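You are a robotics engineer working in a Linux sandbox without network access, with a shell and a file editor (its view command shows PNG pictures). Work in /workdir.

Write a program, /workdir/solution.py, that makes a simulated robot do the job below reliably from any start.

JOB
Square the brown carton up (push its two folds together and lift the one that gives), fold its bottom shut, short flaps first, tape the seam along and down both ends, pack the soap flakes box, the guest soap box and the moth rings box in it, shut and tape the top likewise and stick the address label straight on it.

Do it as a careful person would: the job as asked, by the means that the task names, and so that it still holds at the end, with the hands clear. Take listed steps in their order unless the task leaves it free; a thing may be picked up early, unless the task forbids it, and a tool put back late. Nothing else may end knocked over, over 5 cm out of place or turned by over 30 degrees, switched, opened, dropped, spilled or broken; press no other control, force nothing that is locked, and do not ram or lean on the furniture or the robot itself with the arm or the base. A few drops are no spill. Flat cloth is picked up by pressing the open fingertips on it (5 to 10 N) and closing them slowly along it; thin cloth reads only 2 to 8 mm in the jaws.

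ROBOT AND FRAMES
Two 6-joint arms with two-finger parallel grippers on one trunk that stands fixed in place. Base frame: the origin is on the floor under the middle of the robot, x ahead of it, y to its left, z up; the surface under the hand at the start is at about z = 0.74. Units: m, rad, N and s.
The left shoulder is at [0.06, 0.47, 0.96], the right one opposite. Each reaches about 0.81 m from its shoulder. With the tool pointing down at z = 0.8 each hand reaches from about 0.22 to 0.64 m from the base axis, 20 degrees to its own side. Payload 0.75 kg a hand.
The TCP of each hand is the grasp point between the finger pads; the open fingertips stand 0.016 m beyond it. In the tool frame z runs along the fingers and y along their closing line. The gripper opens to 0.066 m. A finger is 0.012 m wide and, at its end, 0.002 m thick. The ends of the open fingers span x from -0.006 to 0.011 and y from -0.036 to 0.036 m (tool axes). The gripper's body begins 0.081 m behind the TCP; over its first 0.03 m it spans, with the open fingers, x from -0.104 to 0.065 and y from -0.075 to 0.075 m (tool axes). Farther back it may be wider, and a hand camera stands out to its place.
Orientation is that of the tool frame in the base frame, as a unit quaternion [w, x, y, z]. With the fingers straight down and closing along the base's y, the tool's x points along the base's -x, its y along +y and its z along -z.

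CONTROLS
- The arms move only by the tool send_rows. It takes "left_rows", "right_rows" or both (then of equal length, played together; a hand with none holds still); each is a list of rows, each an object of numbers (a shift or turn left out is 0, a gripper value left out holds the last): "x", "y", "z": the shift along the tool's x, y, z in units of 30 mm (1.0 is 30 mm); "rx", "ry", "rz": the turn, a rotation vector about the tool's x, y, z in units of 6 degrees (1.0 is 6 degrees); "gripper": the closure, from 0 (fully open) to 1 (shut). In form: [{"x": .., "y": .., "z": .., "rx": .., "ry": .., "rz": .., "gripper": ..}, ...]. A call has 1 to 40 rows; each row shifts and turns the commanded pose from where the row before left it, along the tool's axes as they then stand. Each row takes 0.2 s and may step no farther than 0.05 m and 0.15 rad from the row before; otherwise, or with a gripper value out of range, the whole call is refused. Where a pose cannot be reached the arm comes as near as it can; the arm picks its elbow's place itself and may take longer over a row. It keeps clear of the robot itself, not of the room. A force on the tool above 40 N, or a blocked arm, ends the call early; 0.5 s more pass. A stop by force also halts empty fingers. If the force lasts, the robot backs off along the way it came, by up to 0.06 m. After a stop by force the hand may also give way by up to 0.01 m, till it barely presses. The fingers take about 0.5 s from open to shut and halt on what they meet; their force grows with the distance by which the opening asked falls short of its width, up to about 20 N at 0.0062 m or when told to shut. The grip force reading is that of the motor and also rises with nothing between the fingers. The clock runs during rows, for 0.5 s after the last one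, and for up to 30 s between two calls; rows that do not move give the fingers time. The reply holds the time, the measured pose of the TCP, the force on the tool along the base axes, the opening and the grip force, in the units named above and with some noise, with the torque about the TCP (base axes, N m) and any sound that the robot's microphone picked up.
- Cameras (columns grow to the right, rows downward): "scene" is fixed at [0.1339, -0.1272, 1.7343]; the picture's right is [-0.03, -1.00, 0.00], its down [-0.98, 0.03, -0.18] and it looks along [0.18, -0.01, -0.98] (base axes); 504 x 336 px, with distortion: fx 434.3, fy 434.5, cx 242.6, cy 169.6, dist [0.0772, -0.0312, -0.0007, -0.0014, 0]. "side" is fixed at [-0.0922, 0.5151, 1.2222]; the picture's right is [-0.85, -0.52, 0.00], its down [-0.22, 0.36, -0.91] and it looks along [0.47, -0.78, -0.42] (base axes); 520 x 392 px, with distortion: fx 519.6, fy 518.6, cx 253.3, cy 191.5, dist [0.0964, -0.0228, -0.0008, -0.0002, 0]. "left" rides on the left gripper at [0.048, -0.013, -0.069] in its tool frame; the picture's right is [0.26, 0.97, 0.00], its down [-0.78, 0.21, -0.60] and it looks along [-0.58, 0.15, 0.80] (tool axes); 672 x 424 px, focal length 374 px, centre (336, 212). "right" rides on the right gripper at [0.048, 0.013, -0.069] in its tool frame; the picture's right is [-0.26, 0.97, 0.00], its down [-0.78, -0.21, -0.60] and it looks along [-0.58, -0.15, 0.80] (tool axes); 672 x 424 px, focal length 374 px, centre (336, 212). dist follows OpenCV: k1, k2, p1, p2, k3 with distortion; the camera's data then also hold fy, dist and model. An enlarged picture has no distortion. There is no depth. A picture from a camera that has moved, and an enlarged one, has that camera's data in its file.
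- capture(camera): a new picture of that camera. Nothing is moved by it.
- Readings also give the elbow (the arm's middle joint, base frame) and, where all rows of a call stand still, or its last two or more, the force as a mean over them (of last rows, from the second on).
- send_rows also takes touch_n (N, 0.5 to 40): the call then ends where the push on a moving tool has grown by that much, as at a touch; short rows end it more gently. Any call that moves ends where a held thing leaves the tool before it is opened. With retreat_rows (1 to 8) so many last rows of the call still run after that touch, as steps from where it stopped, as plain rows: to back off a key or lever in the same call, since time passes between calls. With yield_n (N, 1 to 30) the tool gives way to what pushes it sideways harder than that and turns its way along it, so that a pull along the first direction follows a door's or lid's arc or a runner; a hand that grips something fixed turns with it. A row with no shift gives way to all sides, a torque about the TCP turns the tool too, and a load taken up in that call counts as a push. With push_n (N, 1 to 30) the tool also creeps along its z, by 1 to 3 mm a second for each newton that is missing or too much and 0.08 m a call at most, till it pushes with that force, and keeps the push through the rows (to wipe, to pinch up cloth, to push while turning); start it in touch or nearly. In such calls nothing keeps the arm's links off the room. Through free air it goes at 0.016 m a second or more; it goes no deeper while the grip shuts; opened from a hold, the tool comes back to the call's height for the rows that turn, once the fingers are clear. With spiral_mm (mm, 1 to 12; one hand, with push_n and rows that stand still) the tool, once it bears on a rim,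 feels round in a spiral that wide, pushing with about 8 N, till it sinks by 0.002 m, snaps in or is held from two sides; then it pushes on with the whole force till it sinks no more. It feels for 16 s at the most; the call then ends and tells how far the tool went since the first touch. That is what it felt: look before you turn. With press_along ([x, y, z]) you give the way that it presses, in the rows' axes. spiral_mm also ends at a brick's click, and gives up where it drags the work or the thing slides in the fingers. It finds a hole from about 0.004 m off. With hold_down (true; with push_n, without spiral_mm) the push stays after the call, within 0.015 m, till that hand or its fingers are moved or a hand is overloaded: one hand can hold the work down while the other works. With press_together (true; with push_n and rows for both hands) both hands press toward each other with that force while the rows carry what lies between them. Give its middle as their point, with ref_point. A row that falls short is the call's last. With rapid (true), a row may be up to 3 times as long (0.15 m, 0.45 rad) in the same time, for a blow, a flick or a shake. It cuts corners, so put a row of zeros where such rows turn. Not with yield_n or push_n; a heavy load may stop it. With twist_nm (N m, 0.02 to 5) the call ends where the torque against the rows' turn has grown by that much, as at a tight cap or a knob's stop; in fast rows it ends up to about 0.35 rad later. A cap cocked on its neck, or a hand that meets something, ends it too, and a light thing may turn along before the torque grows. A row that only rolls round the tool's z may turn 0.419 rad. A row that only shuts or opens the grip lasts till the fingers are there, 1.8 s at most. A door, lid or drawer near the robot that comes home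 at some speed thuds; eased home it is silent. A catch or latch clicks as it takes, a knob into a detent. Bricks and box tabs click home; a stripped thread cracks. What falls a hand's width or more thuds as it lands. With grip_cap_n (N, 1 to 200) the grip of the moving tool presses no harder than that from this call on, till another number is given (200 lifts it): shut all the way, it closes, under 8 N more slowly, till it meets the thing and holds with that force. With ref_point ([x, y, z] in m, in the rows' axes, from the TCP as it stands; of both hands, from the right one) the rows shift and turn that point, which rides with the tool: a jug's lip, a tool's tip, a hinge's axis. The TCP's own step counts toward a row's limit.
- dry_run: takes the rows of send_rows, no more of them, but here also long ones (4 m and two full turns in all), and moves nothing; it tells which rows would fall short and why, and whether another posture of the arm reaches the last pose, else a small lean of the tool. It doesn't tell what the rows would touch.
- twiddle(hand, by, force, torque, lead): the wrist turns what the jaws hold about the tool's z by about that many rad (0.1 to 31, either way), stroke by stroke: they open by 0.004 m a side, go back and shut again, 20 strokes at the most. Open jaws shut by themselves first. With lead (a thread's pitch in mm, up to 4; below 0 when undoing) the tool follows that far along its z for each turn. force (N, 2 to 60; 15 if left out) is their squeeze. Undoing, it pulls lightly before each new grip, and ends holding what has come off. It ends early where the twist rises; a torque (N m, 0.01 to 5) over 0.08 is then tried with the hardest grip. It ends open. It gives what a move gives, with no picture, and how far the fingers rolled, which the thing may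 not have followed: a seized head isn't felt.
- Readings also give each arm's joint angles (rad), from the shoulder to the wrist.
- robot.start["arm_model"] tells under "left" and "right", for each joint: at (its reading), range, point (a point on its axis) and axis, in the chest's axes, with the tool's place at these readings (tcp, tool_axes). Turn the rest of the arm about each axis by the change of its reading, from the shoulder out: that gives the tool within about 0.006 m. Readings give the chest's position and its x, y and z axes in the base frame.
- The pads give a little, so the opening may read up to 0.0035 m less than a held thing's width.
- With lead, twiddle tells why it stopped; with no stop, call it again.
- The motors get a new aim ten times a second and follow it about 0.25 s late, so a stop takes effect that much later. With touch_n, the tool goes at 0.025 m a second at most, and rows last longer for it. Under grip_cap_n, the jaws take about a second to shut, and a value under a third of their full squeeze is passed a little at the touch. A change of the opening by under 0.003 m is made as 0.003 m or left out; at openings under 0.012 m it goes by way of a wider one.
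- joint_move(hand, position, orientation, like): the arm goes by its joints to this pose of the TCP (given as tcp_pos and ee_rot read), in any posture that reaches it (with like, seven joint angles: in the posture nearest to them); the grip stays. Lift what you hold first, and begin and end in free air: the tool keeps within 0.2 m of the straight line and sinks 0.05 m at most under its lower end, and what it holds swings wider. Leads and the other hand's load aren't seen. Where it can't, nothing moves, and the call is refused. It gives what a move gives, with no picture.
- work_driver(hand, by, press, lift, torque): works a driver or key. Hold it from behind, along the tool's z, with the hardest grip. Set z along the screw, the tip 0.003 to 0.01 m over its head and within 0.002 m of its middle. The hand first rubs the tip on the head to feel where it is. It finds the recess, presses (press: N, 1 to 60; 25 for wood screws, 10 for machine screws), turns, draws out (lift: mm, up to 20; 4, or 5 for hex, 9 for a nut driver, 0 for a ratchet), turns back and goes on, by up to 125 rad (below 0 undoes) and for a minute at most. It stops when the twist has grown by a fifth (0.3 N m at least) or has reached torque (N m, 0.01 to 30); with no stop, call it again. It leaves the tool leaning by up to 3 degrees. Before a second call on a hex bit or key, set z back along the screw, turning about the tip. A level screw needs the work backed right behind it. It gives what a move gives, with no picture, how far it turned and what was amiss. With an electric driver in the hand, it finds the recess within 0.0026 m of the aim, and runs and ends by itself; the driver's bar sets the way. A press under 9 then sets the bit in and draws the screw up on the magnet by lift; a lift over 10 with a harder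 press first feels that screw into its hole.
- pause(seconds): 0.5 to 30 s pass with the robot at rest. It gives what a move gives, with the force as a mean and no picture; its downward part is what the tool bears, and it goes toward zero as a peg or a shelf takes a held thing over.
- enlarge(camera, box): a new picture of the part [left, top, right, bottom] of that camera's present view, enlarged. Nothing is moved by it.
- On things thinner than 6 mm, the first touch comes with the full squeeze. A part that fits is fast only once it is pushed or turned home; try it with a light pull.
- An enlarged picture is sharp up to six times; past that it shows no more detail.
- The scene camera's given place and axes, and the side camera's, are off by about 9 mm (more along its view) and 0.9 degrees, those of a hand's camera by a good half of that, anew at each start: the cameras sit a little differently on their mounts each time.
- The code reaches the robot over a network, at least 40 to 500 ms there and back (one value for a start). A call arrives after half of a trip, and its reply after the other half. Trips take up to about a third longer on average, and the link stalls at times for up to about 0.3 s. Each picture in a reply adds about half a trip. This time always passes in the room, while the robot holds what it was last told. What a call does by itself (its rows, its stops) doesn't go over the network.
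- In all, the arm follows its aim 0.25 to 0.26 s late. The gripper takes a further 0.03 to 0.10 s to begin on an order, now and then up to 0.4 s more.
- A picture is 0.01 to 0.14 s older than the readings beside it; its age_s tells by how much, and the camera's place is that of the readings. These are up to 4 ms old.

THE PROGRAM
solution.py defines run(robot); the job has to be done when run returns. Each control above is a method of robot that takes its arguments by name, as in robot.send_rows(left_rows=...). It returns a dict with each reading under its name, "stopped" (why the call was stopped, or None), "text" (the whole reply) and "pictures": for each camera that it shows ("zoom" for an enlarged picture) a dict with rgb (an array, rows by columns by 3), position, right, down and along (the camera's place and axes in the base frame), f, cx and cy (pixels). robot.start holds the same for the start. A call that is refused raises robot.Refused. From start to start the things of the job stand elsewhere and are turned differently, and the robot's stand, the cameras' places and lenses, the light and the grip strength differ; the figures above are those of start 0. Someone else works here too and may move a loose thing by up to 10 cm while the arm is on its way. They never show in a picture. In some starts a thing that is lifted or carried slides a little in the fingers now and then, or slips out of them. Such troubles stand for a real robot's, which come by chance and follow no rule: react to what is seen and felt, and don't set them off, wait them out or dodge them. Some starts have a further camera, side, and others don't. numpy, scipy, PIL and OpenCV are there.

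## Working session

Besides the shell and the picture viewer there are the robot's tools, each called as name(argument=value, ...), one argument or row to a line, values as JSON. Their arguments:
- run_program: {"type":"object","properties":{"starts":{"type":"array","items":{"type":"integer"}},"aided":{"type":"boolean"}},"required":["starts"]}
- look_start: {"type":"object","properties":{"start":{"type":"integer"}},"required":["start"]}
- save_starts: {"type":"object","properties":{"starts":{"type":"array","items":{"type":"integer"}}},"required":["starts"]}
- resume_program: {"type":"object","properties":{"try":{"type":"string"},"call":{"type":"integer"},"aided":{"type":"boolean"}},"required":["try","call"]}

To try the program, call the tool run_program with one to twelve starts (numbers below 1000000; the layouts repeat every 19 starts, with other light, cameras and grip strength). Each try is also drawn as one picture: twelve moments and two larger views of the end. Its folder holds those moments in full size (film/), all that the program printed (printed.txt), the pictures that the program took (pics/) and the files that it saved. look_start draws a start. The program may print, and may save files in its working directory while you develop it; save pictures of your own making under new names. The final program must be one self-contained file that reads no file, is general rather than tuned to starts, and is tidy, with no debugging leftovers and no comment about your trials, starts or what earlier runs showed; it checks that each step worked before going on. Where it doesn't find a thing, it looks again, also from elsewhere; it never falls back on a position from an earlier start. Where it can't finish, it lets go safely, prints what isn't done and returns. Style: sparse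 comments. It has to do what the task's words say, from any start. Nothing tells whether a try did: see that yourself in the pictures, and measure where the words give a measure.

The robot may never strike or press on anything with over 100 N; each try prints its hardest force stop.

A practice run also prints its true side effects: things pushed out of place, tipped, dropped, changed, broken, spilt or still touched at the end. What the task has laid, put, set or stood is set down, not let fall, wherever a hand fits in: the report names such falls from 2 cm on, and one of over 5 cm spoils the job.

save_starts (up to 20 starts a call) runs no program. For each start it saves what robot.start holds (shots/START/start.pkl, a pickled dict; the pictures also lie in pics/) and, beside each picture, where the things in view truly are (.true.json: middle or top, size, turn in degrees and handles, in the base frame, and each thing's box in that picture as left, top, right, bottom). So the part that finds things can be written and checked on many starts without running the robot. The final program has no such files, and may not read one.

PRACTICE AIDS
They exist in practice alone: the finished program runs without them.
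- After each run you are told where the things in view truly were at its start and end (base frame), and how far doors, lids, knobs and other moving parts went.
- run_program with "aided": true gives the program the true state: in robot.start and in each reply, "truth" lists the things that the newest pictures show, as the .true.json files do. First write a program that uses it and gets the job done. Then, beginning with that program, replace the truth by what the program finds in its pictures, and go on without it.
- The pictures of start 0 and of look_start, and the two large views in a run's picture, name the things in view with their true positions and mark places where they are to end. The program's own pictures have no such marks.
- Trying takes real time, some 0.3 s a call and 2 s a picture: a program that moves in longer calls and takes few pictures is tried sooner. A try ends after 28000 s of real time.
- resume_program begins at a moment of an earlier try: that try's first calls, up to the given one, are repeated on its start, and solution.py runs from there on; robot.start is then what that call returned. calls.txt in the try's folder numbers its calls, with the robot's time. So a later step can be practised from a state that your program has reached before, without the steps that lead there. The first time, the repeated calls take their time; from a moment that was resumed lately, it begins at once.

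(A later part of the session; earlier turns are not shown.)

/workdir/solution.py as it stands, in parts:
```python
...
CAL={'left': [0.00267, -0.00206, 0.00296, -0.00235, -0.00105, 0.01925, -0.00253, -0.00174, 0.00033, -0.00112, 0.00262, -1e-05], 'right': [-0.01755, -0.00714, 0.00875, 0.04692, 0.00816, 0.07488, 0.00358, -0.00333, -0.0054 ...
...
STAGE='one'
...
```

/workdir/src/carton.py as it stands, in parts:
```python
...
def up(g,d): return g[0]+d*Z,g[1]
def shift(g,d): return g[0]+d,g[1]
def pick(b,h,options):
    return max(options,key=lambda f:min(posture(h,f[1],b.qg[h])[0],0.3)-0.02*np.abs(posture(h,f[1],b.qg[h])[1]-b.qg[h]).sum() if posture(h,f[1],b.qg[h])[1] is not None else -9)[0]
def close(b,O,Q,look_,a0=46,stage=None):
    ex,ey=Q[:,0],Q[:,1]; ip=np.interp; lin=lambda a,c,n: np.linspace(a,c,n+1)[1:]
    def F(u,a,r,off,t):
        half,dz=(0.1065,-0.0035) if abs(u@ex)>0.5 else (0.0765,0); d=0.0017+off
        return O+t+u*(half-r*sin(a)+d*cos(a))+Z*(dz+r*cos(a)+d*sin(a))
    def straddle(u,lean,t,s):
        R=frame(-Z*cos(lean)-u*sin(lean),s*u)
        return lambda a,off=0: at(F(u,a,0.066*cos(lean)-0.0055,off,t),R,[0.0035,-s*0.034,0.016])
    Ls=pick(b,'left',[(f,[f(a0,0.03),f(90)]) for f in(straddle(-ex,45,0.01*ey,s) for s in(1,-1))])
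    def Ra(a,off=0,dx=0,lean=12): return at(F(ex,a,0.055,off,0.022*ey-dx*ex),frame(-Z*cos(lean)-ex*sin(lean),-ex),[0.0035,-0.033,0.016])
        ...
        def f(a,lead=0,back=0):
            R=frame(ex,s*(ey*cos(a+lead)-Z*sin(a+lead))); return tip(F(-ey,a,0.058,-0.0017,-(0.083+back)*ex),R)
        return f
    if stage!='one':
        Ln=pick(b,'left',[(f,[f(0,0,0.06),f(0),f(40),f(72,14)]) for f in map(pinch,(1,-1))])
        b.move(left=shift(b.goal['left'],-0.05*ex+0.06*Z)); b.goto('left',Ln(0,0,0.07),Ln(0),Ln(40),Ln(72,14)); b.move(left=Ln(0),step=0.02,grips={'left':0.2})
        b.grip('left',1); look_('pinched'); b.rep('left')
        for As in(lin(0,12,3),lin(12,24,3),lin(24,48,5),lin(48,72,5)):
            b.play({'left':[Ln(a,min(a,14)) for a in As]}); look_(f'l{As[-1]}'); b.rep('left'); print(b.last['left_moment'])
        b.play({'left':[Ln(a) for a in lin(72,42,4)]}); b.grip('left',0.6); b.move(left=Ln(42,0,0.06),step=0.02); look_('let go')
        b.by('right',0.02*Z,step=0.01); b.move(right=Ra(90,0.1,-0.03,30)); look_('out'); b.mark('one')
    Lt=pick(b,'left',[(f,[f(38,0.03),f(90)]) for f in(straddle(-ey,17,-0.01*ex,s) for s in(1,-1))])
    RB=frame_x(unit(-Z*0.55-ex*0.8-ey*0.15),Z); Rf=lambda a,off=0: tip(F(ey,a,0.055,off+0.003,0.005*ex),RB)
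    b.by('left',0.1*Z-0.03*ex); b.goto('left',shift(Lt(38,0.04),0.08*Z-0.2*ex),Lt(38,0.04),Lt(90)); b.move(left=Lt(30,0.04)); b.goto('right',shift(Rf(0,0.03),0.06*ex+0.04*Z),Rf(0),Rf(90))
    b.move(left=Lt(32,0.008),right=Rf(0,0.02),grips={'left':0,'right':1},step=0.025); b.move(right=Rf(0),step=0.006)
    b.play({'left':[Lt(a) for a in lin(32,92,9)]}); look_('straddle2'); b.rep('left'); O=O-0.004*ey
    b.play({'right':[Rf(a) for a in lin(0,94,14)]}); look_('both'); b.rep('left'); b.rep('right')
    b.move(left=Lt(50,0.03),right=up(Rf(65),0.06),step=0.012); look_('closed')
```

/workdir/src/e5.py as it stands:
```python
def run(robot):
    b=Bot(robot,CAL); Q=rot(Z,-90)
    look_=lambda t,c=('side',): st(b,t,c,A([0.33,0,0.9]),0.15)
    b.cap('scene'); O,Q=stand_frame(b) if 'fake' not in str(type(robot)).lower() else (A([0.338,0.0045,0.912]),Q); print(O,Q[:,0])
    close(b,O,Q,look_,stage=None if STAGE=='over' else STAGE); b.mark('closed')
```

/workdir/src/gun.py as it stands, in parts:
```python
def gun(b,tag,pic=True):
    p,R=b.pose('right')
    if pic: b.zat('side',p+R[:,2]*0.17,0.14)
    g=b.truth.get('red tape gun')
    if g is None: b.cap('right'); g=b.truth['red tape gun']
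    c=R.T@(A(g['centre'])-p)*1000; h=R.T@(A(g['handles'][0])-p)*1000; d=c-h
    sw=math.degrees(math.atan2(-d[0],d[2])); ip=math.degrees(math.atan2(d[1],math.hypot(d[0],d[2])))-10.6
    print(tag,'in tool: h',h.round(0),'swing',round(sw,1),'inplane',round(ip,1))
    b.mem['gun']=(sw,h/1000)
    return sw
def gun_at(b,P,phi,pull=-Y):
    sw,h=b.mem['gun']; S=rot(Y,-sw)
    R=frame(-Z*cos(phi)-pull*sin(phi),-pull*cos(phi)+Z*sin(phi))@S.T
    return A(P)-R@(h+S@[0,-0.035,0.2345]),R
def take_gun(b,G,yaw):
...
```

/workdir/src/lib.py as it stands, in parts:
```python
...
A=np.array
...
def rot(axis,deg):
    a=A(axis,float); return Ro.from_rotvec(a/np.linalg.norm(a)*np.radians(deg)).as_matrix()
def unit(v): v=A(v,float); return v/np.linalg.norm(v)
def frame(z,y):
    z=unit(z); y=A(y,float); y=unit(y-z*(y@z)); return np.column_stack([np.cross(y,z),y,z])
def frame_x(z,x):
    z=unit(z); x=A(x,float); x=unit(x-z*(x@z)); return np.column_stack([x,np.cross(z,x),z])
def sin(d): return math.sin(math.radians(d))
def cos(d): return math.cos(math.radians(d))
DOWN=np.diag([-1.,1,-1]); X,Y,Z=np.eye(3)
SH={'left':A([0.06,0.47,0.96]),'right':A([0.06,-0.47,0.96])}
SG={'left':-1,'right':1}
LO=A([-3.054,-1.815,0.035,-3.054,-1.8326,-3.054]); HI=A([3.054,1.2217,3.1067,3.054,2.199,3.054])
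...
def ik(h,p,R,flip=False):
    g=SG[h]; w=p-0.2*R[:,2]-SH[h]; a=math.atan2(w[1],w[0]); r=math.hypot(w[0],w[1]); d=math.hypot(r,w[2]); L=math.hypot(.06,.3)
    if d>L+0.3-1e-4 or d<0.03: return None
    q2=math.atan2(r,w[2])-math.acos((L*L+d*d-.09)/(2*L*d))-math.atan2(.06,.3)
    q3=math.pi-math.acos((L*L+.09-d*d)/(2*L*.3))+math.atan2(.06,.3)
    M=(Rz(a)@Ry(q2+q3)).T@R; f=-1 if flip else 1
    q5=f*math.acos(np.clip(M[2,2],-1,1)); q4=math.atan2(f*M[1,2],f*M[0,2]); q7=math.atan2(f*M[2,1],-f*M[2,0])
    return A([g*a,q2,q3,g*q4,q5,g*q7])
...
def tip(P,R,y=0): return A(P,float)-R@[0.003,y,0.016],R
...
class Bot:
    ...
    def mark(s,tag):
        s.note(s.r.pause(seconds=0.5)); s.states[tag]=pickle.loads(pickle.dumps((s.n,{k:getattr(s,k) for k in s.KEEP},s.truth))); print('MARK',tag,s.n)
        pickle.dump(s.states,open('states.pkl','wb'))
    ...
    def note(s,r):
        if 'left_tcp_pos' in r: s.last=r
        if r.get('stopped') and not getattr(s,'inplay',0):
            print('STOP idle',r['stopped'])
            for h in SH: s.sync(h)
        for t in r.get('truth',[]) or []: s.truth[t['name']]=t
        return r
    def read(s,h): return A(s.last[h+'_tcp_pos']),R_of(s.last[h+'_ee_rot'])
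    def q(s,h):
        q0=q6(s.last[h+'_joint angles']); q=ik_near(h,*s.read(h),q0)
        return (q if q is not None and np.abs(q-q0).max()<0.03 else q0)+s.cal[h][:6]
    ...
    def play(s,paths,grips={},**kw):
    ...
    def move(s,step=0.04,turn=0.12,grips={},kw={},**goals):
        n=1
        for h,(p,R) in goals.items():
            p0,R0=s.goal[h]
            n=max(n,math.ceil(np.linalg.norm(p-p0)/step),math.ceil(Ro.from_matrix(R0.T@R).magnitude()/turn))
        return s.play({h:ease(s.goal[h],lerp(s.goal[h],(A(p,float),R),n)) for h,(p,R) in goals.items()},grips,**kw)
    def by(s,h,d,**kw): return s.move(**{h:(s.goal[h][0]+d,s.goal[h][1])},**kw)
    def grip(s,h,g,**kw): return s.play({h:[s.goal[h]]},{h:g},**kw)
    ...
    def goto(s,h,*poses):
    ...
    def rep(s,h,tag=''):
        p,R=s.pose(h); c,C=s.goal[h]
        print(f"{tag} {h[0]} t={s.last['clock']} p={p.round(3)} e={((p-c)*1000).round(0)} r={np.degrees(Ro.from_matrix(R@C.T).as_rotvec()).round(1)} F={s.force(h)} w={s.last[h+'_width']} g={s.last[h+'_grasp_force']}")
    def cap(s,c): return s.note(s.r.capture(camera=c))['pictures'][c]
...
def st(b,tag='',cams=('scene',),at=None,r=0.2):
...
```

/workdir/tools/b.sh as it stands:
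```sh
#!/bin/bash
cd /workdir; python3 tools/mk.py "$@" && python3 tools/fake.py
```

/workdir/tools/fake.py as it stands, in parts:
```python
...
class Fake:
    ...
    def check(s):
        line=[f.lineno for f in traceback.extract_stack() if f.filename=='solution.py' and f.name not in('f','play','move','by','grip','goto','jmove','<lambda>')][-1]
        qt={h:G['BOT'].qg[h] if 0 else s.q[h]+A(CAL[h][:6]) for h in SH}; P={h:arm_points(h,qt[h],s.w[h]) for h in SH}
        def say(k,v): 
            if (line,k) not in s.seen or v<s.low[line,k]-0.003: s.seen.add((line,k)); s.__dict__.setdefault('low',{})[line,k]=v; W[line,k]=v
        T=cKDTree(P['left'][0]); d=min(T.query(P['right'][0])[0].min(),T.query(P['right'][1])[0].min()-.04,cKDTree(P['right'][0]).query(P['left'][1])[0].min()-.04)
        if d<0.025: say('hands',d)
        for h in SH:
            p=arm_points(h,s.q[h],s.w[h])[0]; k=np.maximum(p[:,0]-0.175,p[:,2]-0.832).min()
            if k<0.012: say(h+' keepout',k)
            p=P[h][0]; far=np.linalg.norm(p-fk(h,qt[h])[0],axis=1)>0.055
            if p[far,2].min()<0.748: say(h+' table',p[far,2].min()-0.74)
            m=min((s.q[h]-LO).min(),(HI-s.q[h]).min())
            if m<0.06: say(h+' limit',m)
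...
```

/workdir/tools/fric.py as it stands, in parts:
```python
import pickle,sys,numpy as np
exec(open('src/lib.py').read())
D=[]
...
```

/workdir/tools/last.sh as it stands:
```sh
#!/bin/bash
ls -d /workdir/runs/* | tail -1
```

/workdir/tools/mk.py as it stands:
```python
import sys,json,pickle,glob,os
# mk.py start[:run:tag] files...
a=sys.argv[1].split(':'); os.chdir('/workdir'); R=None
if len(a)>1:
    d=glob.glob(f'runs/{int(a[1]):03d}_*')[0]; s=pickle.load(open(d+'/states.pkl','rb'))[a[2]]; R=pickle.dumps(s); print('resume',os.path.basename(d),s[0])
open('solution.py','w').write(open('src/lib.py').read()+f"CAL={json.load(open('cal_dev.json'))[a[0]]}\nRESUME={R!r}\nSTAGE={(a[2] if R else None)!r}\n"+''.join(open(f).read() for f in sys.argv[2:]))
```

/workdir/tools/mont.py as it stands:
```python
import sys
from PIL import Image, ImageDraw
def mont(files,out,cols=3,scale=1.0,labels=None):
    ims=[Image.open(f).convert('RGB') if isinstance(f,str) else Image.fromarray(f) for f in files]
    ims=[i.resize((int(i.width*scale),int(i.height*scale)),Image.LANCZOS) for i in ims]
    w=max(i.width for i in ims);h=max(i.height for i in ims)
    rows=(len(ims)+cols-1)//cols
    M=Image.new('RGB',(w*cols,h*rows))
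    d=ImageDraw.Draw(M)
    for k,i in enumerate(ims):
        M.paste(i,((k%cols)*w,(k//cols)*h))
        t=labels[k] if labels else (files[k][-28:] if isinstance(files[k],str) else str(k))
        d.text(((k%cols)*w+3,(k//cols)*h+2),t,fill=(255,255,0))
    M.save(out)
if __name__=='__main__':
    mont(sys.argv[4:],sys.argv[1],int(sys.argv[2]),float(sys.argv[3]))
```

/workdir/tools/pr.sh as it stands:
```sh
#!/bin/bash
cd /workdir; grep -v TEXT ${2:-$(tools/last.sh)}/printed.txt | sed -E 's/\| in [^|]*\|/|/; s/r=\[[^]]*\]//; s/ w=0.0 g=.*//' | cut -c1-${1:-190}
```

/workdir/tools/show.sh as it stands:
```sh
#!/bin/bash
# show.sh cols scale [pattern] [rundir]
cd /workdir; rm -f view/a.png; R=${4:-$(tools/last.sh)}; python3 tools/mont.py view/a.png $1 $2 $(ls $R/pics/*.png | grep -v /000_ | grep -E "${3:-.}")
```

View /workdir/view/a.png

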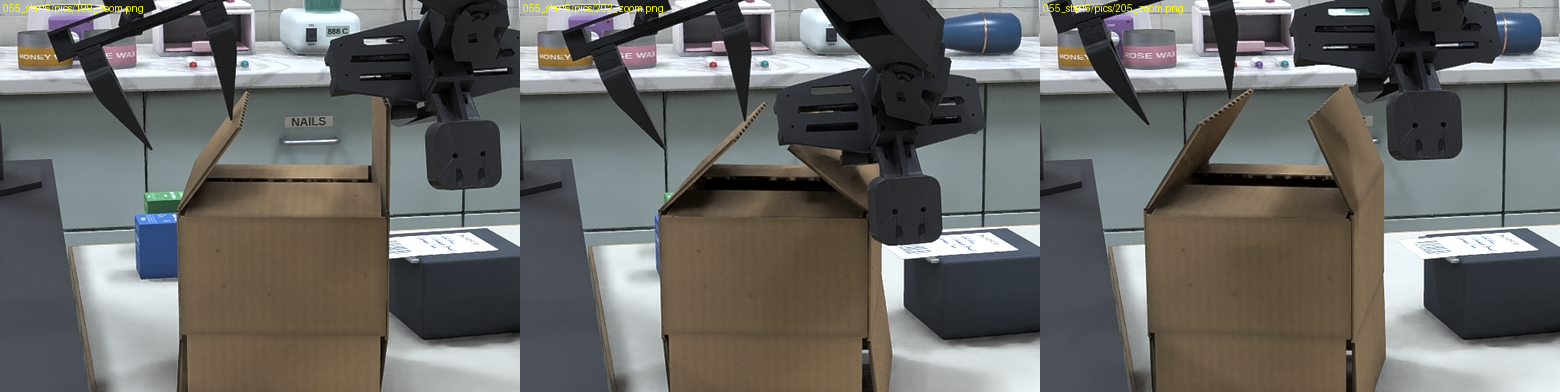

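```bash
cd /workdir
python3 - <<'E'
s=open('src/carton.py').read()
a=s.index("        b.by('right',0.02*Z,step=0.01); b.move(right=Ra(90,0.1,-0.03,30))")
s=s[:a]+'''        b.mark('one')
    Lt=pick(b,'left',[(f,[f(35,0.03),f(90)]) for f in(straddle(-ey,42,-0.01*ex,s) for s in(1,-1))])
    def push(x): R=frame_x(unit(-Z*0.77-ex*0.61-ey*0.18),x); return lambda a,off=0: tip(F(ey,a,0.057,off+0.003,0.0*ex),R)
    b.by('left',-0.07*ey); b.goto('left',shift(Lt(35,0.04),-0.14*ex+0.03*Z),Lt(35,0.04),Lt(90)); b.move(left=Lt(30,0.03),grips={'left':0}); b.move(left=Lt(33,0.004),step=0.012)
    b.play({'left':[Lt(a) for a in lin(33,62,5)]}); look_('straddle1'); b.rep('left')
    b.play({'left':[Lt(a) for a in lin(62,98,6)]}); look_('straddle2'); b.rep('left'); O=O-0.004*ey
    b.by('right',0.02*Z,step=0.01); b.move(right=Ra(90,0.1,-0.05,30),grips={'right':1}); look_('out')
    Rf=pick(b,'right',[(f,[shift(f(0,0.03),0.1*ex+0.05*Z),f(0),f(90)]) for f in map(push,(Z,-Z))])
    b.goto('right',shift(Rf(0,0.03),0.12*ex+0.06*Z),Rf(0),Rf(90)); b.move(right=shift(Rf(0,0.03),0.02*Z)); b.move(right=Rf(0,0.012),step=0.02)
    for As in(lin(-10,20,5),lin(20,50,5),lin(50,96,7)):
        b.play({'right':[Rf(a) for a in As]}); look_(f'far{As[-1]}'); b.rep('right')
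    b.move(left=Lt(50,0.03),right=up(Rf(65),0.06),step=0.012); look_('closed')
'''
s=s.replace("    ex,ey=Q[:,0],Q[:,1]; ip=np.interp; lin=","    WALLS[:]=O,Q; ex,ey=Q[:,0],Q[:,1]; ip=np.interp; lin=")
open('src/carton.py','w').write(s)
s=open('src/lib.py').read()
s=s.replace("SG={'left':-1,'right':1}","SG={'left':-1,'right':1}; WALLS=[]")
open('src/lib.py','w').write(s)
s=open('tools/fake.py').read()
s=s.replace("            m=min((s.q[h]-LO)","            if WALLS:\n                d=np.abs((p[far]-WALLS[0]+0.048*Z)@WALLS[1])-[0.108,0.078,0.048]; d=(np.linalg.norm(np.maximum(d,0),axis=1)+np.minimum(d.max(1),0)).min()\n                if d<0.008: say(h+' walls',d)\n            m=min((s.q[h]-LO)")
open('tools/fake.py','w').write(s)
E
tools/b.sh 6:52:spanned src/carton.py src/e5.py
```

```text
resume 052_start6 120
fake ok
hands 25 @301: b.play({'left':[Lt(a) for a in lin(33,62,5)]}); look_('straddle1'); b.rep('left')
hands 25 @302: b.play({'left':[Lt(a) for a in lin(62,98,6)]}); look_('straddle2'); b.rep('left'); O=O-0.004*ey
```

resume_program(
  try="052_start6",
  call=120,
  aided=true,
)

```text
start 6: the program ran to its end; ended at 248 s after 56 calls; force stops 0; side effects: none; picture: runs/056_start6/film.png
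truly, at the start (base frame, m): brown carton middle [0.375, -0.055, 0.742], turned -94.0 degrees; soap flakes box middle [0.381, 0.119, 0.77], turned -148.0 degrees; brown carton inside top [0.333, -0.052, 0.818], turned -94.0 degrees; guest soap box middle [0.365, 0.24, 0.76], turned 172.0 degrees; moth rings box middle [0.243, 0.165, 0.771], turned -102.0 degrees; address label middle [0.513, 0.165, 0.815], turned -86.0 degrees; brown carton left wall middle [0.377, -0.025, 0.748], turned to 2.0 degrees (shut 90.0, open 0.0); brown carton left bottom flap middle [0.295, -0.02, 0.748], turned to 0.0 degrees (shut 90.0, open 0.0); brown carton front bottom flap middle [0.289, -0.05, 0.742], turned to 0.0 degrees (shut 90.0, open 0.0); brown carton back wall middle [0.366, -0.205, 0.751], turned to 178.0 degrees (shut 90.0, open 0.0); brown carton left top flap middle [0.46, -0.031, 0.748], turned to 0.0 degrees (shut 90.0, open 0.0); brown carton back bottom flap middle [0.279, -0.199, 0.751], turned to 0.0 degrees (shut 90.0, open 0.0); brown carton front top flap middle [0.462, -0.061, 0.742], turned to 0.0 degrees (shut 90.0, open 0.0); brown carton right wall middle [0.364, -0.235, 0.744], turned to 2.0 degrees (shut 90.0, open 0.0); brown carton back top flap middle [0.452, -0.211, 0.751], turned to 0.0 degrees (shut 90.0, open 0.0); brown carton right bottom flap middle [0.281, -0.229, 0.744], turned to -0.0 degrees (shut 90.0, open 0.0)
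truly, at the end (base frame, m): brown carton middle [0.247, 0.025, 0.864], turned -97.0 degrees; soap flakes box middle [0.301, 0.411, 0.77], turned -89.0 degrees; brown carton inside top [0.323, 0.015, 0.906], turned -97.0 degrees; guest soap box middle [0.404, 0.472, 0.76], turned 90.0 degrees; moth rings box middle [0.302, 0.521, 0.771], turned -90.0 degrees; address label middle [0.513, 0.165, 0.815], turned -86.0 degrees; brown carton front bottom flap middle [0.277, 0.021, 0.935], turned to 52.6 degrees (shut 90.0, open 0.0); brown carton back bottom flap middle [0.371, 0.003, 0.939], turned to 46.2 degrees (shut 90.0, open 0.0); brown carton right bottom flap middle [0.315, -0.056, 0.909], turned to 88.6 degrees (shut 90.0, open 0.0); brown carton left bottom flap middle [0.33, 0.08, 0.909], turned to 88.7 degrees (shut 90.0, open 0.0); brown carton back wall middle [0.398, -0.001, 0.864], turned to 92.6 degrees (shut 90.0, open 0.0); brown carton left wall middle [0.336, 0.118, 0.864], turned to 87.4 degrees (shut 90.0, open 0.0); brown carton right wall middle [0.309, -0.094, 0.864], turned to 87.4 degrees (shut 90.0, open 0.0); brown carton front top flap middle [0.248, 0.025, 0.778], turned to 1.9 degrees (shut 90.0, open 0.0); brown carton left top flap middle [0.336, 0.117, 0.782], turned to 0.7 degrees (shut 90.0, open 0.0); brown carton right top flap middle [0.309, -0.094, 0.782], turned to -0.0 degrees (shut 90.0, open 0.0)
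truly, parts that move: brown carton left wall turns from 90 (shut) to 0 (open) degrees: 2 at the start, 2 to 87.5 on the way, 87.4 at the end; brown carton left bottom flap turns from 90 (shut) to 0 (open) degrees: 0 at the start, 0 to 92.8 on the way, 88.7 at the end; brown carton front bottom flap turns from 90 (shut) to 0 (open) degrees: 0 at the start, -1.5 to 90 on the way, 52.6 at the end; brown carton back wall turns from 90 (shut) to 0 (open) degrees: 178 at the start, 92.5 to 178 on the way, 92.6 at the end; brown carton left top flap turns from 90 (shut) to 0 (open) degrees: 0 at the start, 0 to 0.8 on the way, 0.7 at the end; brown carton back bottom flap turns from 90 (shut) to 0 (open) degrees: 0 at the start, 0 to 88.9 on the way, 46.2 at the end; brown carton front top flap turns from 90 (shut) to 0 (open) degrees: 0 at the start, 0 to 3 on the way, 1.9 at the end; brown carton right wall turns from 90 (shut) to 0 (open) degrees: 2 at the start, 2 to 87.5 on the way, 87.4 at the end
1.2 -0.5] F=[-2.5  2.   2.5] w=0.005 g=10.2
[-0.08, -0.14, -0.14]
l24.0 | C [0.257, 0.021, 0.864] -95.0 90 | in [0.333, 0.015, 0.906] -95.0 | BB=0.0 BT=-0.3 FB=20.9 LB=92.6 LT=0.8 RB=92.7 RT=-0.0 RW=87.4
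 l t=196.4 p=[0.283 0.113 0.964] e=[-3. -1.  2.] r=[-0.3 -1.5 -0.7] F=[-7.2  3.2  4.2] w=0.0062 g=10.0
[0.16, -0.21, 0.12]
l48.0 | C [0.257, 0.021, 0.864] -95.0 90 | in [0.334, 0.015, 0.906] -95.0 | BB=0.0 BT=-0.0 FB=44.5 LB=92.6 LT=0.8 RB=92.7 RT=-0.0 RW=87.4
 l t=199.3 p=[0.303 0.111 0.952] e=[-2. -1.  3.] r=[-0.3 -1.3 -0.8] F=[-7.9  3.5  3.1] w=0.0065 g=9.6
[0.02, -0.15, 0.16]
l72.0 | C [0.257, 0.021, 0.864] -95.0 90 | in [0.334, 0.015, 0.906] -95.0 | BB=0.0 BT=-0.1 FB=67.9 LB=92.6 LT=0.8 RB=92.7 RT=-0.0 RW=87.4
 l t=202.3 p=[0.315 0.11  0.934] e=[-1. -1.  4.] r=[-0.5 -1.3 -0.6] F=[-5.6  1.1  4.5] w=0.0067 g=10.6
[0.08, -0.18, 0.18]
let go | C [0.257, 0.022, 0.864] -95.0 90 | in [0.333, 0.015, 0.906] -95.0 | BB=0.0 BT=-0.1 FB=35.0 LB=92.6 LT=0.8 RB=92.8 RT=-0.0 RW=87.4
MARK one 146
straddle1 | C [0.257, 0.021, 0.864] -95.0 90 | in [0.334, 0.015, 0.906] -95.0 | BB=0.0 BT=0.1 FB=57.7 FT=0.8 LB=92.7 LT=0.8 RB=92.8 RW=87.5
 l t=221.0 p=[0.257 0.022 0.926] e=[-1. -1.  3.] r=[-0.7 -0.3  0. ] F=[-2.5  1.8  6.2] w=0.066 g=0.4
straddle2 | C [0.257, 0.021, 0.864] -95.0 90 | in [0.334, 0.014, 0.906] -95.0 | BB=0.0 BT=0.4 FB=89.0 FT=0.6 LB=92.8 LT=0.8 RB=92.9 RW=87.5
 l t=224.1 p=[0.265 0.022 0.904] e=[ 1. -1.  7.] r=[-0.7 -0.5 -0.1] F=[-1.3 -2.2  9.2] w=0.066 g=0.2
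out | C [0.258, 0.021, 0.864] -95.0 90 | in [0.334, 0.014, 0.906] -95.0 | BB=0.0 FB=90.0 FT=0.4 LB=89.7 LT=0.8 RB=89.7 RT=-0.0 RW=87.4
far20.0 | C [0.257, 0.021, 0.864] -95.0 90 | in [0.333, 0.014, 0.906] -95.0 | BB=14.7 FB=90.0 FT=1.2 LB=89.7 LT=0.8 RB=89.7 RT=-0.0 RW=87.4
 r t=236.9 p=[ 0.399 -0.01   0.974] e=[ 7. -4. -4.] r=[-0.3 -0.1 -1.1] F=[13.8  8.  -0.8] w=0.0 g=24.3
far50.0 | C [0.255, 0.021, 0.864] -96.0 90 | in [0.331, 0.013, 0.906] -96.0 | BB=35.6 FB=90.0 FT=3.0 LB=89.7 LT=0.7 RB=89.7 RT=-0.0 RW=87.4
 r t=239.9 p=[ 0.379 -0.01   0.967] e=[13. -6.  4.] r=[ 0.4 -1.1 -1.3] F=[14.2  6.5  1.7] w=0.0 g=25.0
far96.0 | C [0.255, 0.021, 0.864] -96.0 90 | in [0.331, 0.013, 0.906] -96.0 | BB=88.9 BT=0.3 FB=90.0 FT=3.0 LB=89.7 LT=0.7 RB=89.7 RW=87.4
 r t=243.2 p=[ 0.358 -0.006  0.929] e=[ 8. -3.  8.] r=[ 0.8 -1.2 -0.8] F=[ 4.4 -1.7  7.7] w=0.0 g=25.0
closed | C [0.247, 0.025, 0.864] -97.0 90 | in [0.323, 0.015, 0.906] -97.0 | BB=46.2 FB=52.6 FT=1.9 LB=88.7 LT=0.7 RB=88.6 RT=-0.0 RW=87.4
MARK closed 176
```

```bash
cd /workdir
cp src/carton.py src/carton_v1.py; tools/pr.sh 200 runs/028_start6 | head -30; ls runs/028_start6/pics | head -30; tools/show.sh 4 0.8 zoom runs/028_start6
```

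```text
align in tool: h [ 0. -1.  6.] swing 36.7 inplane -0.5
vertical in tool: h [-2. -1.  5.] swing 7.6 inplane -0.3
 l t=24.6 p=[0.302 0.034 0.763] e=[-1. -2.  6.]  F=[-2.8  5.4  9.5]
 r t=27.6 p=[ 0.375 -0.226  0.956] e=[-0. -2. -6.]  F=[ 0.4 -0.2 -0.7] w=0.0216 g=32.1
tilted in tool: h [ 0. -0.  4.] swing 7.8 inplane -0.5
MARK ready 17
 r t=31.2 p=[ 0.376 -0.225  0.914] e=[-1. -1. -1.]  F=[ 1.2 -0.6  1.4] w=0.0216 g=31.7
press0 in tool: h [ 1. -1.  3.] swing 7.9 inplane -0.8
 r t=32.8 p=[ 0.378 -0.222  0.908] e=[0. 1. 3.]  F=[ 1.  -1.4  4.4] w=0.0216 g=32.2
press-0.01 in tool: h [ 0. -0.  4.] swing 7.6 inplane 0.1
 r t=34.5 p=[ 0.378 -0.222  0.9  ] e=[2. 2. 5.]  F=[ 1.6 -0.9  5. ] w=0.0218 g=31.8
press-0.02 in tool: h [-0. -1.  4.] swing 7.4 inplane 2.4
 r t=35.9 p=[ 0.379 -0.222  0.891] e=[2. 2. 6.]  F=[2.4 0.  6.1] w=0.0223 g=32.3
press-0.03 in tool: h [ 0. -2.  3.] swing 7.1 inplane 5.5
 r t=38.0 p=[ 0.376 -0.261  0.89 ] e=[2. 1. 4.]  F=[ 7.4  2.7 -1.9] w=0.0226 g=32.2
drag in tool: h [ 1. -2.  3.] swing 7.5 inplane 6.1
 r t=40.6 p=[ 0.37  -0.321  0.891] e=[-0.  1.  5.]  F=[ 3.1  1.5 -1.6] w=0.0226 g=31.7
drag in tool: h [-0. -1.  3.] swing 7.4 inplane 6.3
 r t=43.4 p=[ 0.366 -0.391  0.89 ] e=[1. 1. 4.]  F=[-6.4  2.8  3.8] w=0.0228 g=32.0
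drag in tool: h [-0. -1.  3.] swing 7.1 inplane 6.2
 r t=47.0 p=[ 0.362 -0.415  0.971] e=[-1. -2. -4.]  F=[-0.6  1.4 -8.7] w=0.0216 g=32.1
lift in tool: h [-1. -1.  5.] swing 7.5 inplane -0.3
 | C [0.376, -0.057, 0.742] -94.0 0 | BB=0.0 BW=178.0 FB=-0.0 FT=0.0 LB=0.4 LT=0.0 LW=2.0 RB=-0.0
dict_keys(['brown carton', 'soap flakes box', 'brown carton inside', 'guest soap box', 'moth rings box', 'address label', 'brown carton left wall', 'brown carton left bottom flap', 'brown carton front
000_left.json
000_left.png
000_right.json
000_right.png
000_scene.json
000_scene.png
000_side.json
000_side.png
010_side.json
010_side.png
011_zoom.json
011_zoom.png
015_zoom.json
015_zoom.png
020_zoom.json
020_zoom.png
023_zoom.json
023_zoom.png
026_zoom.json
026_zoom.png
028_zoom.json
028_zoom.png
030_zoom.json
030_zoom.png
033_zoom.json
033_zoom.png
035_zoom.json
035_zoom.png
038_zoom.json
038_zoom.png
```

View /workdir/view/a.png

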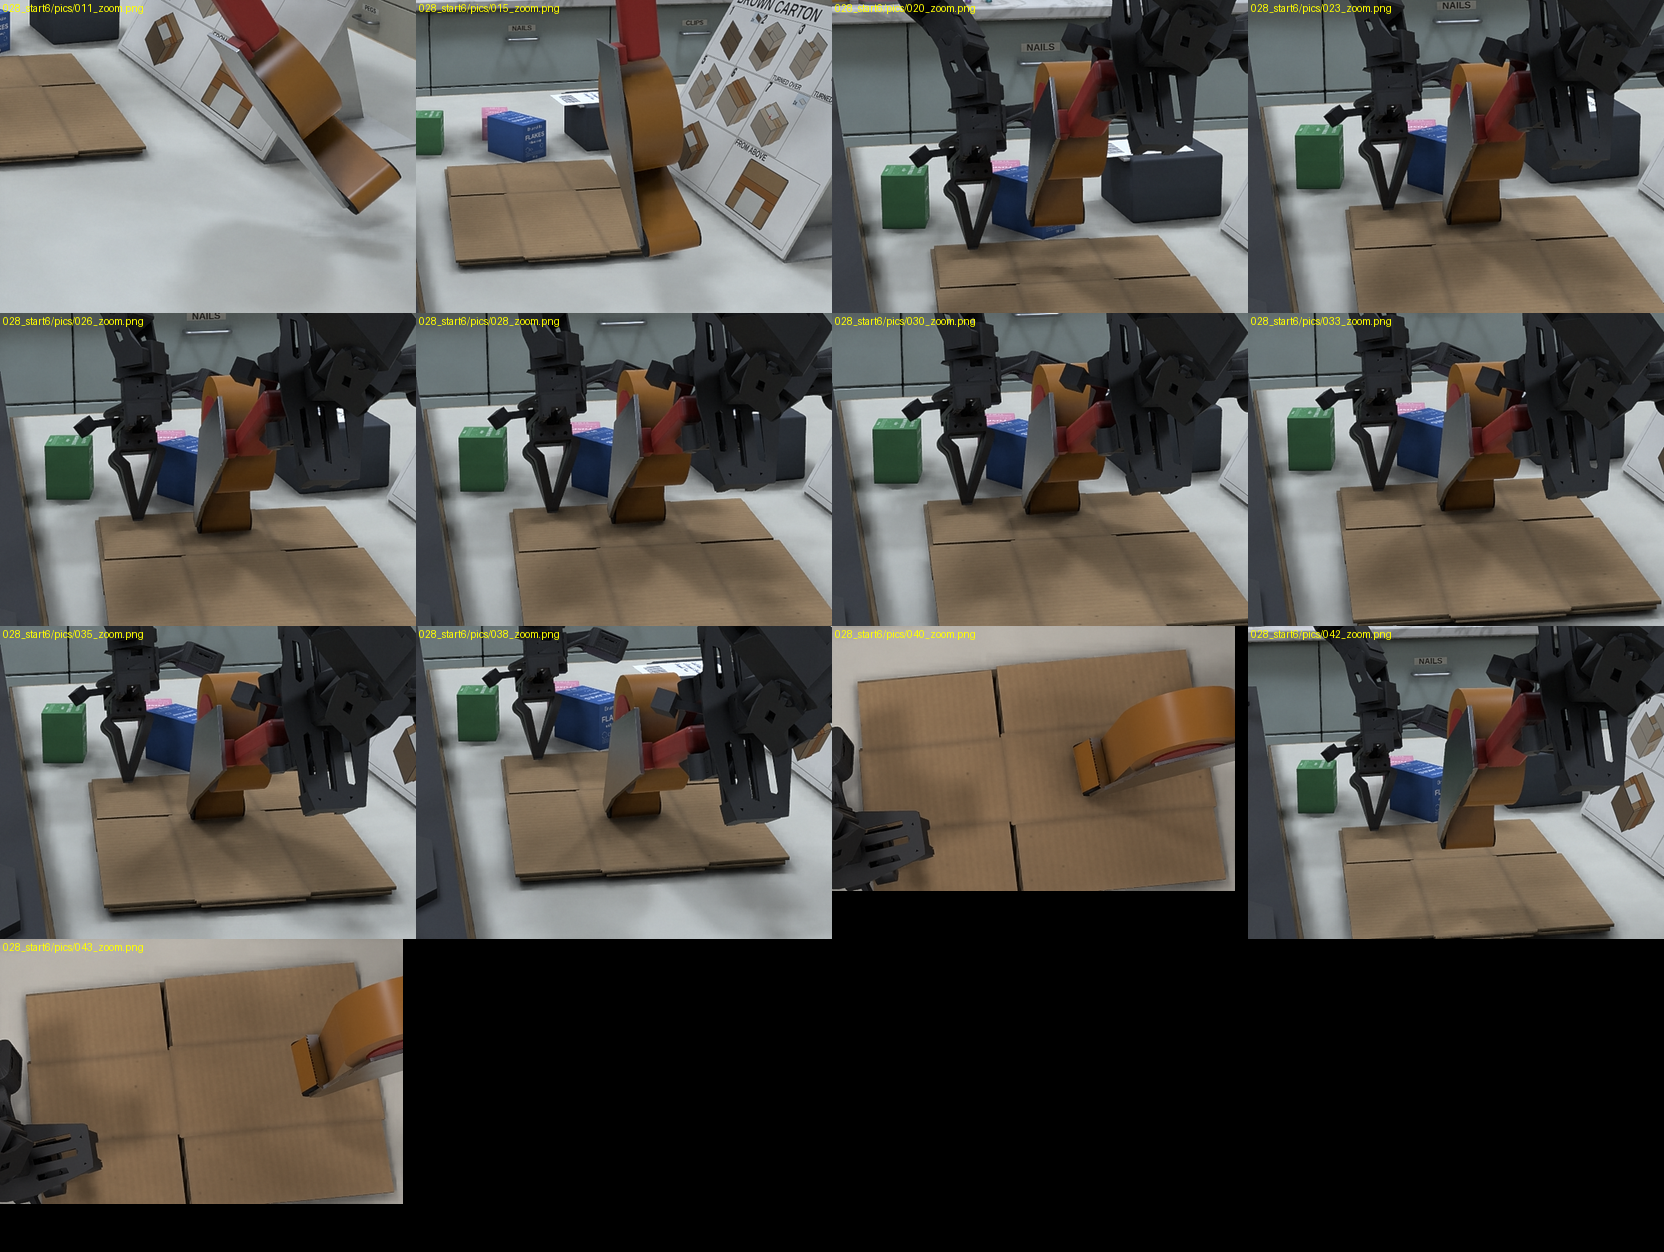

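```bash
cd /workdir && cat > src/e6.py <<'E'
def closed_frame(b):
    T=b.truth; t=T['brown carton']; Q=rot(Z,t['yaw']); O=A(t['centre'])+Q@[0,0.0765,0]; O[2]=t['centre'][2]+0.048
    return O,Q
def run(robot):
    b=Bot(robot,CAL); fake='fake' in str(type(robot)).lower(); lin=lambda a,c,n: np.linspace(a,c,n+1)[1:]
    b.cap('scene'); O,Q=closed_frame(b); ex,ey=Q[:,0],Q[:,1]; P=lambda x,y,z: O+Q@[x,y,z]; WALLS[:]=O,Q; print(O,ex)
    look_=lambda t,c=('side',): st(b,t,c,P(0.03,0,0.0),0.15)
    RH=frame(-Z*cos(42)+ex*sin(42),ey); H=lambda z: tip(P(-0.075,0,z),RH)
    if STAGE=='closed':
        b.by('right',0.08*Z+0.12*ex); b.goto('right',(A([0.3,-0.42,1.0]),DOWN)); b.grip('right',0)
        take_gun(b,A([0.376,-0.464,0.769]),2)
        b.by('left',0.08*Z-0.04*ex); b.goto('left',H(0.1),H(0)); b.move(left=H(0.05)); b.move(left=H(-0.008),step=0.008); b.rep('left'); look_('held')
        if fake: b.mem['gun']=(7.6,A([0,0,0.005]))
        b.goto('right',gun_at(b,P(0.25,0,0.0),-45,-ex),gun_at(b,P(0.12,0,-0.045),-45,-ex),gun_at(b,P(0,0,0.015),-20,-ex)); gun(b,'tilted'); b.mark('ready')
    G=lambda x,z,al: gun_at(b,P(x,0,z),-al,-ex)
    b.move(right=G(0.135,-0.045,48),step=0.025); look_('near')
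    for x in(0.12,0.11,0.095):
        b.move(right=G(x,-0.045,48),step=0.005); b.rep('right'); gun(b,f'wall{x}',0); look_('wall')
    b.move(right=G(0.1,0.0,45),step=0.008); b.rep('right'); look_('edge')
    b.play({'right':[G(0.1-0.015*sin(t)*0,0.012*sin(t),45-20*t/90) for t in lin(0,90,5)]}); b.move(right=G(0.08,0.0,20),step=0.006); b.rep('right'); look_('top')
    b.move(right=G(0.0,0.0,20),step=0.01); b.rep('right'); gun(b,'mid',0); look_('mid',('side','scene')); print([k for k in b.truth if 'carton' not in k]); b.mark('mid')
E
python3 - <<'E'
s=open('src/gun.py').read()
s=s.replace("    g=b.truth.get('red tape gun')","    else: b.note(b.r.pause(seconds=0.5))\n    g=b.truth.get('red tape gun')")
s=s.replace("    b.mem['gun']=(sw,h/1000)\n    return sw","    if np.linalg.norm(h)>50: return 20\n    if pic: b.mem['gun']=(sw,h/1000)\n    return sw")
open('src/gun.py','w').write(s)
E
tools/b.sh 6:56:closed src/carton.py src/gun.py src/e6.py
```

```text
resume 056_start6 176
FAKE FAIL [(349, "b.goto('right',gun_at(b,P(0.25,0,0.0),-45,-ex),gun_at(b,P(0.12,0,-0.045),-45,-ex),gun_at(b"), (171, "if m<0.02: raise RuntimeError(f'no posture {h} {m} {poses[0][0]} {q}')")] RuntimeError('no posture right -0.04622199878650468 [ 0.2682 -0.425   1.0566] [-0.5041 -0.5569  2.2939 -2.3664 -1.5914 -0.3865]')
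left walls 6 @347: b.by('left',0.08*Z-0.04*ex); b.goto('left',H(0.1),H(0)); b.move(left=H(0.05)); b.move(left=H(-0.008)
```

```bash
cd /workdir && cat > /tmp/t.py <<'E'
exec(open('/workdir/src/lib.py').read()); exec(open('/workdir/src/gun.py').read())
class B: mem={'gun':(7.6,A([0,0,0.005]))}
for O,yaw in(((0.323,0.015,0.912),-97),((0.33,-0.0,0.912),-90),((0.33,-0.0,0.84),-90),((0.33,-0.04,0.84),-80)):
  O=A(O);Q=rot(Z,yaw);ex=Q[:,0]; print(O,yaw)
  for x,z,al in((0.17,-0.045,48),(0.12,-0.045,48),(0.12,0,45),(0.1,0.012,25),(0,0.012,20),(-0.1,0.012,30),(-0.17,0.012,35),(-0.17,0.012,50)):
    g=gun_at(B,O+Q@[x,0,z],-al,-ex); print(x,z,al,g[0],[None if q is None else np.degrees(q).round(0) for q in(ik('right',*g,f) for f in(0,1))])
E
python3 /tmp/t.py
```

```text
[0.323 0.015 0.912] -97
0.17 -0.045 48 [ 0.2771 -0.3535  1.0012] [array([ -9., -31., 143.,  52.,  69., 161.]), array([  -9.,  -31.,  143., -128.,  -69.,  -19.])]
0.12 -0.045 48 [ 0.2832 -0.3039  1.0012] [array([  7., -30., 142.,  54.,  57., 171.]), array([   7.,  -30.,  142., -126.,  -57.,   -9.])]
0.12 0 45 [ 0.2841 -0.2966  1.0566] [array([  12.,  -33.,  132.,   44.,   63., -173.]), array([  12.,  -33.,  132., -136.,  -63.,    7.])]
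0.1 0.012 25 [ 0.294  -0.2161  1.1262] [array([  41.,  -18.,  100.,   11.,   74., -131.]), array([  41.,  -18.,  100., -169.,  -74.,   49.])]
0 0.012 20 [ 0.3084 -0.0989  1.137 ] [array([  55.,    4.,   73.,    2.,   82., -116.]), array([  55.,    4.,   73., -178.,  -82.,   64.])]
-0.1 0.012 30 [ 0.3162 -0.0346  1.1139] [array([  57.,    9.,   73.,    6.,   67., -114.]), array([  57.,    9.,   73., -174.,  -67.,   66.])]
-0.17 0.012 35 [0.3228 0.019  1.1001] [array([  60.,   16.,   68.,    7.,   61., -112.]), array([  60.,   16.,   68., -173.,  -61.,   68.])]
-0.17 0.012 50 [ 0.318  -0.0206  1.0511] [array([  55.,    4.,  101.,   30.,   29., -135.]), array([  55.,    4.,  101., -150.,  -29.,   45.])]
[ 0.33  -0.     0.912] -90
0.17 -0.045 48 [ 0.3293 -0.3714  1.0012] [array([-11., -15., 131.,  51.,  74., 153.]), array([ -11.,  -15.,  131., -129.,  -74.,  -27.])]
0.12 -0.045 48 [ 0.3293 -0.3214  1.0012] [array([  0., -16., 132.,  54.,  66., 159.]), array([   0.,  -16.,  132., -126.,  -66.,  -21.])]
0.12 0 45 [ 0.3293 -0.3141  1.0566] [array([  4., -21., 123.,  47.,  71., 173.]), array([   4.,  -21.,  123., -133.,  -71.,   -7.])]
0.1 0.012 25 [ 0.3293 -0.2329  1.1262] [array([  32.,  -13.,   96.,   17.,   78., -147.]), array([  32.,  -13.,   96., -163.,  -78.,   33.])]
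0 0.012 20 [ 0.3293 -0.1148  1.137 ] [array([  50.,    5.,   72.,    7.,   83., -128.]), array([  50.,    5.,   72., -173.,  -83.,   52.])]
-0.1 0.012 30 [ 0.3293 -0.05    1.1139] [array([  53.,    9.,   74.,   12.,   69., -127.]), array([  53.,    9.,   74., -168.,  -69.,   53.])]
-0.17 0.012 35 [0.3293 0.004  1.1001] [array([  56.,   15.,   70.,   14.,   62., -124.]), array([  56.,   15.,   70., -166.,  -62.,   56.])]
-0.17 0.012 50 [ 0.3293 -0.0359  1.0511] [array([  49.,    4.,  100.,   41.,   37., -152.]), array([  49.,    4.,  100., -139.,  -37.,   28.])]
[ 0.33 -0.    0.84] -90
0.17 -0.045 48 [ 0.3293 -0.3714  0.9292] [array([-11.,  -6., 139.,  56.,  64., 138.]), array([ -11.,   -6.,  139., -124.,  -64.,  -42.])]
0.12 -0.045 48 [ 0.3293 -0.3214  0.9292] [array([  0.,  -7., 140.,  62.,  57., 143.]), array([   0.,   -7.,  140., -118.,  -57.,  -37.])]
0.12 0 45 [ 0.3293 -0.3141  0.9846] [array([  4., -15., 133.,  52.,  61., 161.]), array([   4.,  -15.,  133., -128.,  -61.,  -19.])]
0.1 0.012 25 [ 0.3293 -0.2329  1.0542] [array([  32.,  -13.,  109.,   18.,   65., -151.]), array([  32.,  -13.,  109., -162.,  -65.,   29.])]
0 0.012 20 [ 0.3293 -0.1148  1.065 ] [array([  50.,    3.,   88.,    7.,   69., -130.]), array([  50.,    3.,   88., -173.,  -69.,   50.])]
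-0.1 0.012 30 [ 0.3293 -0.05    1.0419] [array([  53.,    9.,   88.,   14.,   55., -130.]), array([  53.,    9.,   88., -166.,  -55.,   50.])]
-0.17 0.012 35 [0.3293 0.004  1.0281] [array([  56.,   15.,   83.,   16.,   49., -129.]), array([  56.,   15.,   83., -164.,  -49.,   51.])]
-0.17 0.012 50 [ 0.3293 -0.0359  0.9791] [array([  49.,    9.,  109.,   57.,   28., -171.]), array([  49.,    9.,  109., -123.,  -28.,    9.])]
[ 0.33 -0.04  0.84] -80
0.17 -0.045 48 [ 0.3938 -0.4058  0.9292] [array([-14.,   9., 119.,  49.,  75., 136.]), array([ -14.,    9.,  119., -131.,  -75.,  -44.])]
0.12 -0.045 48 [ 0.3852 -0.3566  0.9292] [array([ -6.,   7., 123.,  53.,  69., 139.]), array([  -6.,    7.,  123., -127.,  -69.,  -41.])]
0.12 0 45 [ 0.3839 -0.3494  0.9846] [array([ -4.,  -1., 118.,  48.,  74., 151.]), array([  -4.,   -1.,  118., -132.,  -74.,  -29.])]
0.1 0.012 25 [ 0.3698 -0.2695  1.0542] [array([  21.,   -7.,  103.,   24.,   72., -172.]), array([  21.,   -7.,  103., -156.,  -72.,    8.])]
0 0.012 20 [ 0.3493 -0.1532  1.065 ] [array([  42.,    2.,   90.,   13.,   72., -149.]), array([  42.,    2.,   90., -167.,  -72.,   31.])]
-0.1 0.012 30 [ 0.338  -0.0894  1.0419] [array([  46.,    6.,   92.,   22.,   60., -149.]), array([  46.,    6.,   92., -158.,  -60.,   31.])]
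-0.17 0.012 35 [ 0.3287 -0.0362  1.0281] [array([  50.,   11.,   89.,   26.,   53., -148.]), array([  50.,   11.,   89., -154.,  -53.,   32.])]
-0.17 0.012 50 [ 0.3356 -0.0755  0.9791] [array([ 41.,   8., 110.,  61.,  42., 174.]), array([  41.,    8.,  110., -119.,  -42.,   -6.])]
```

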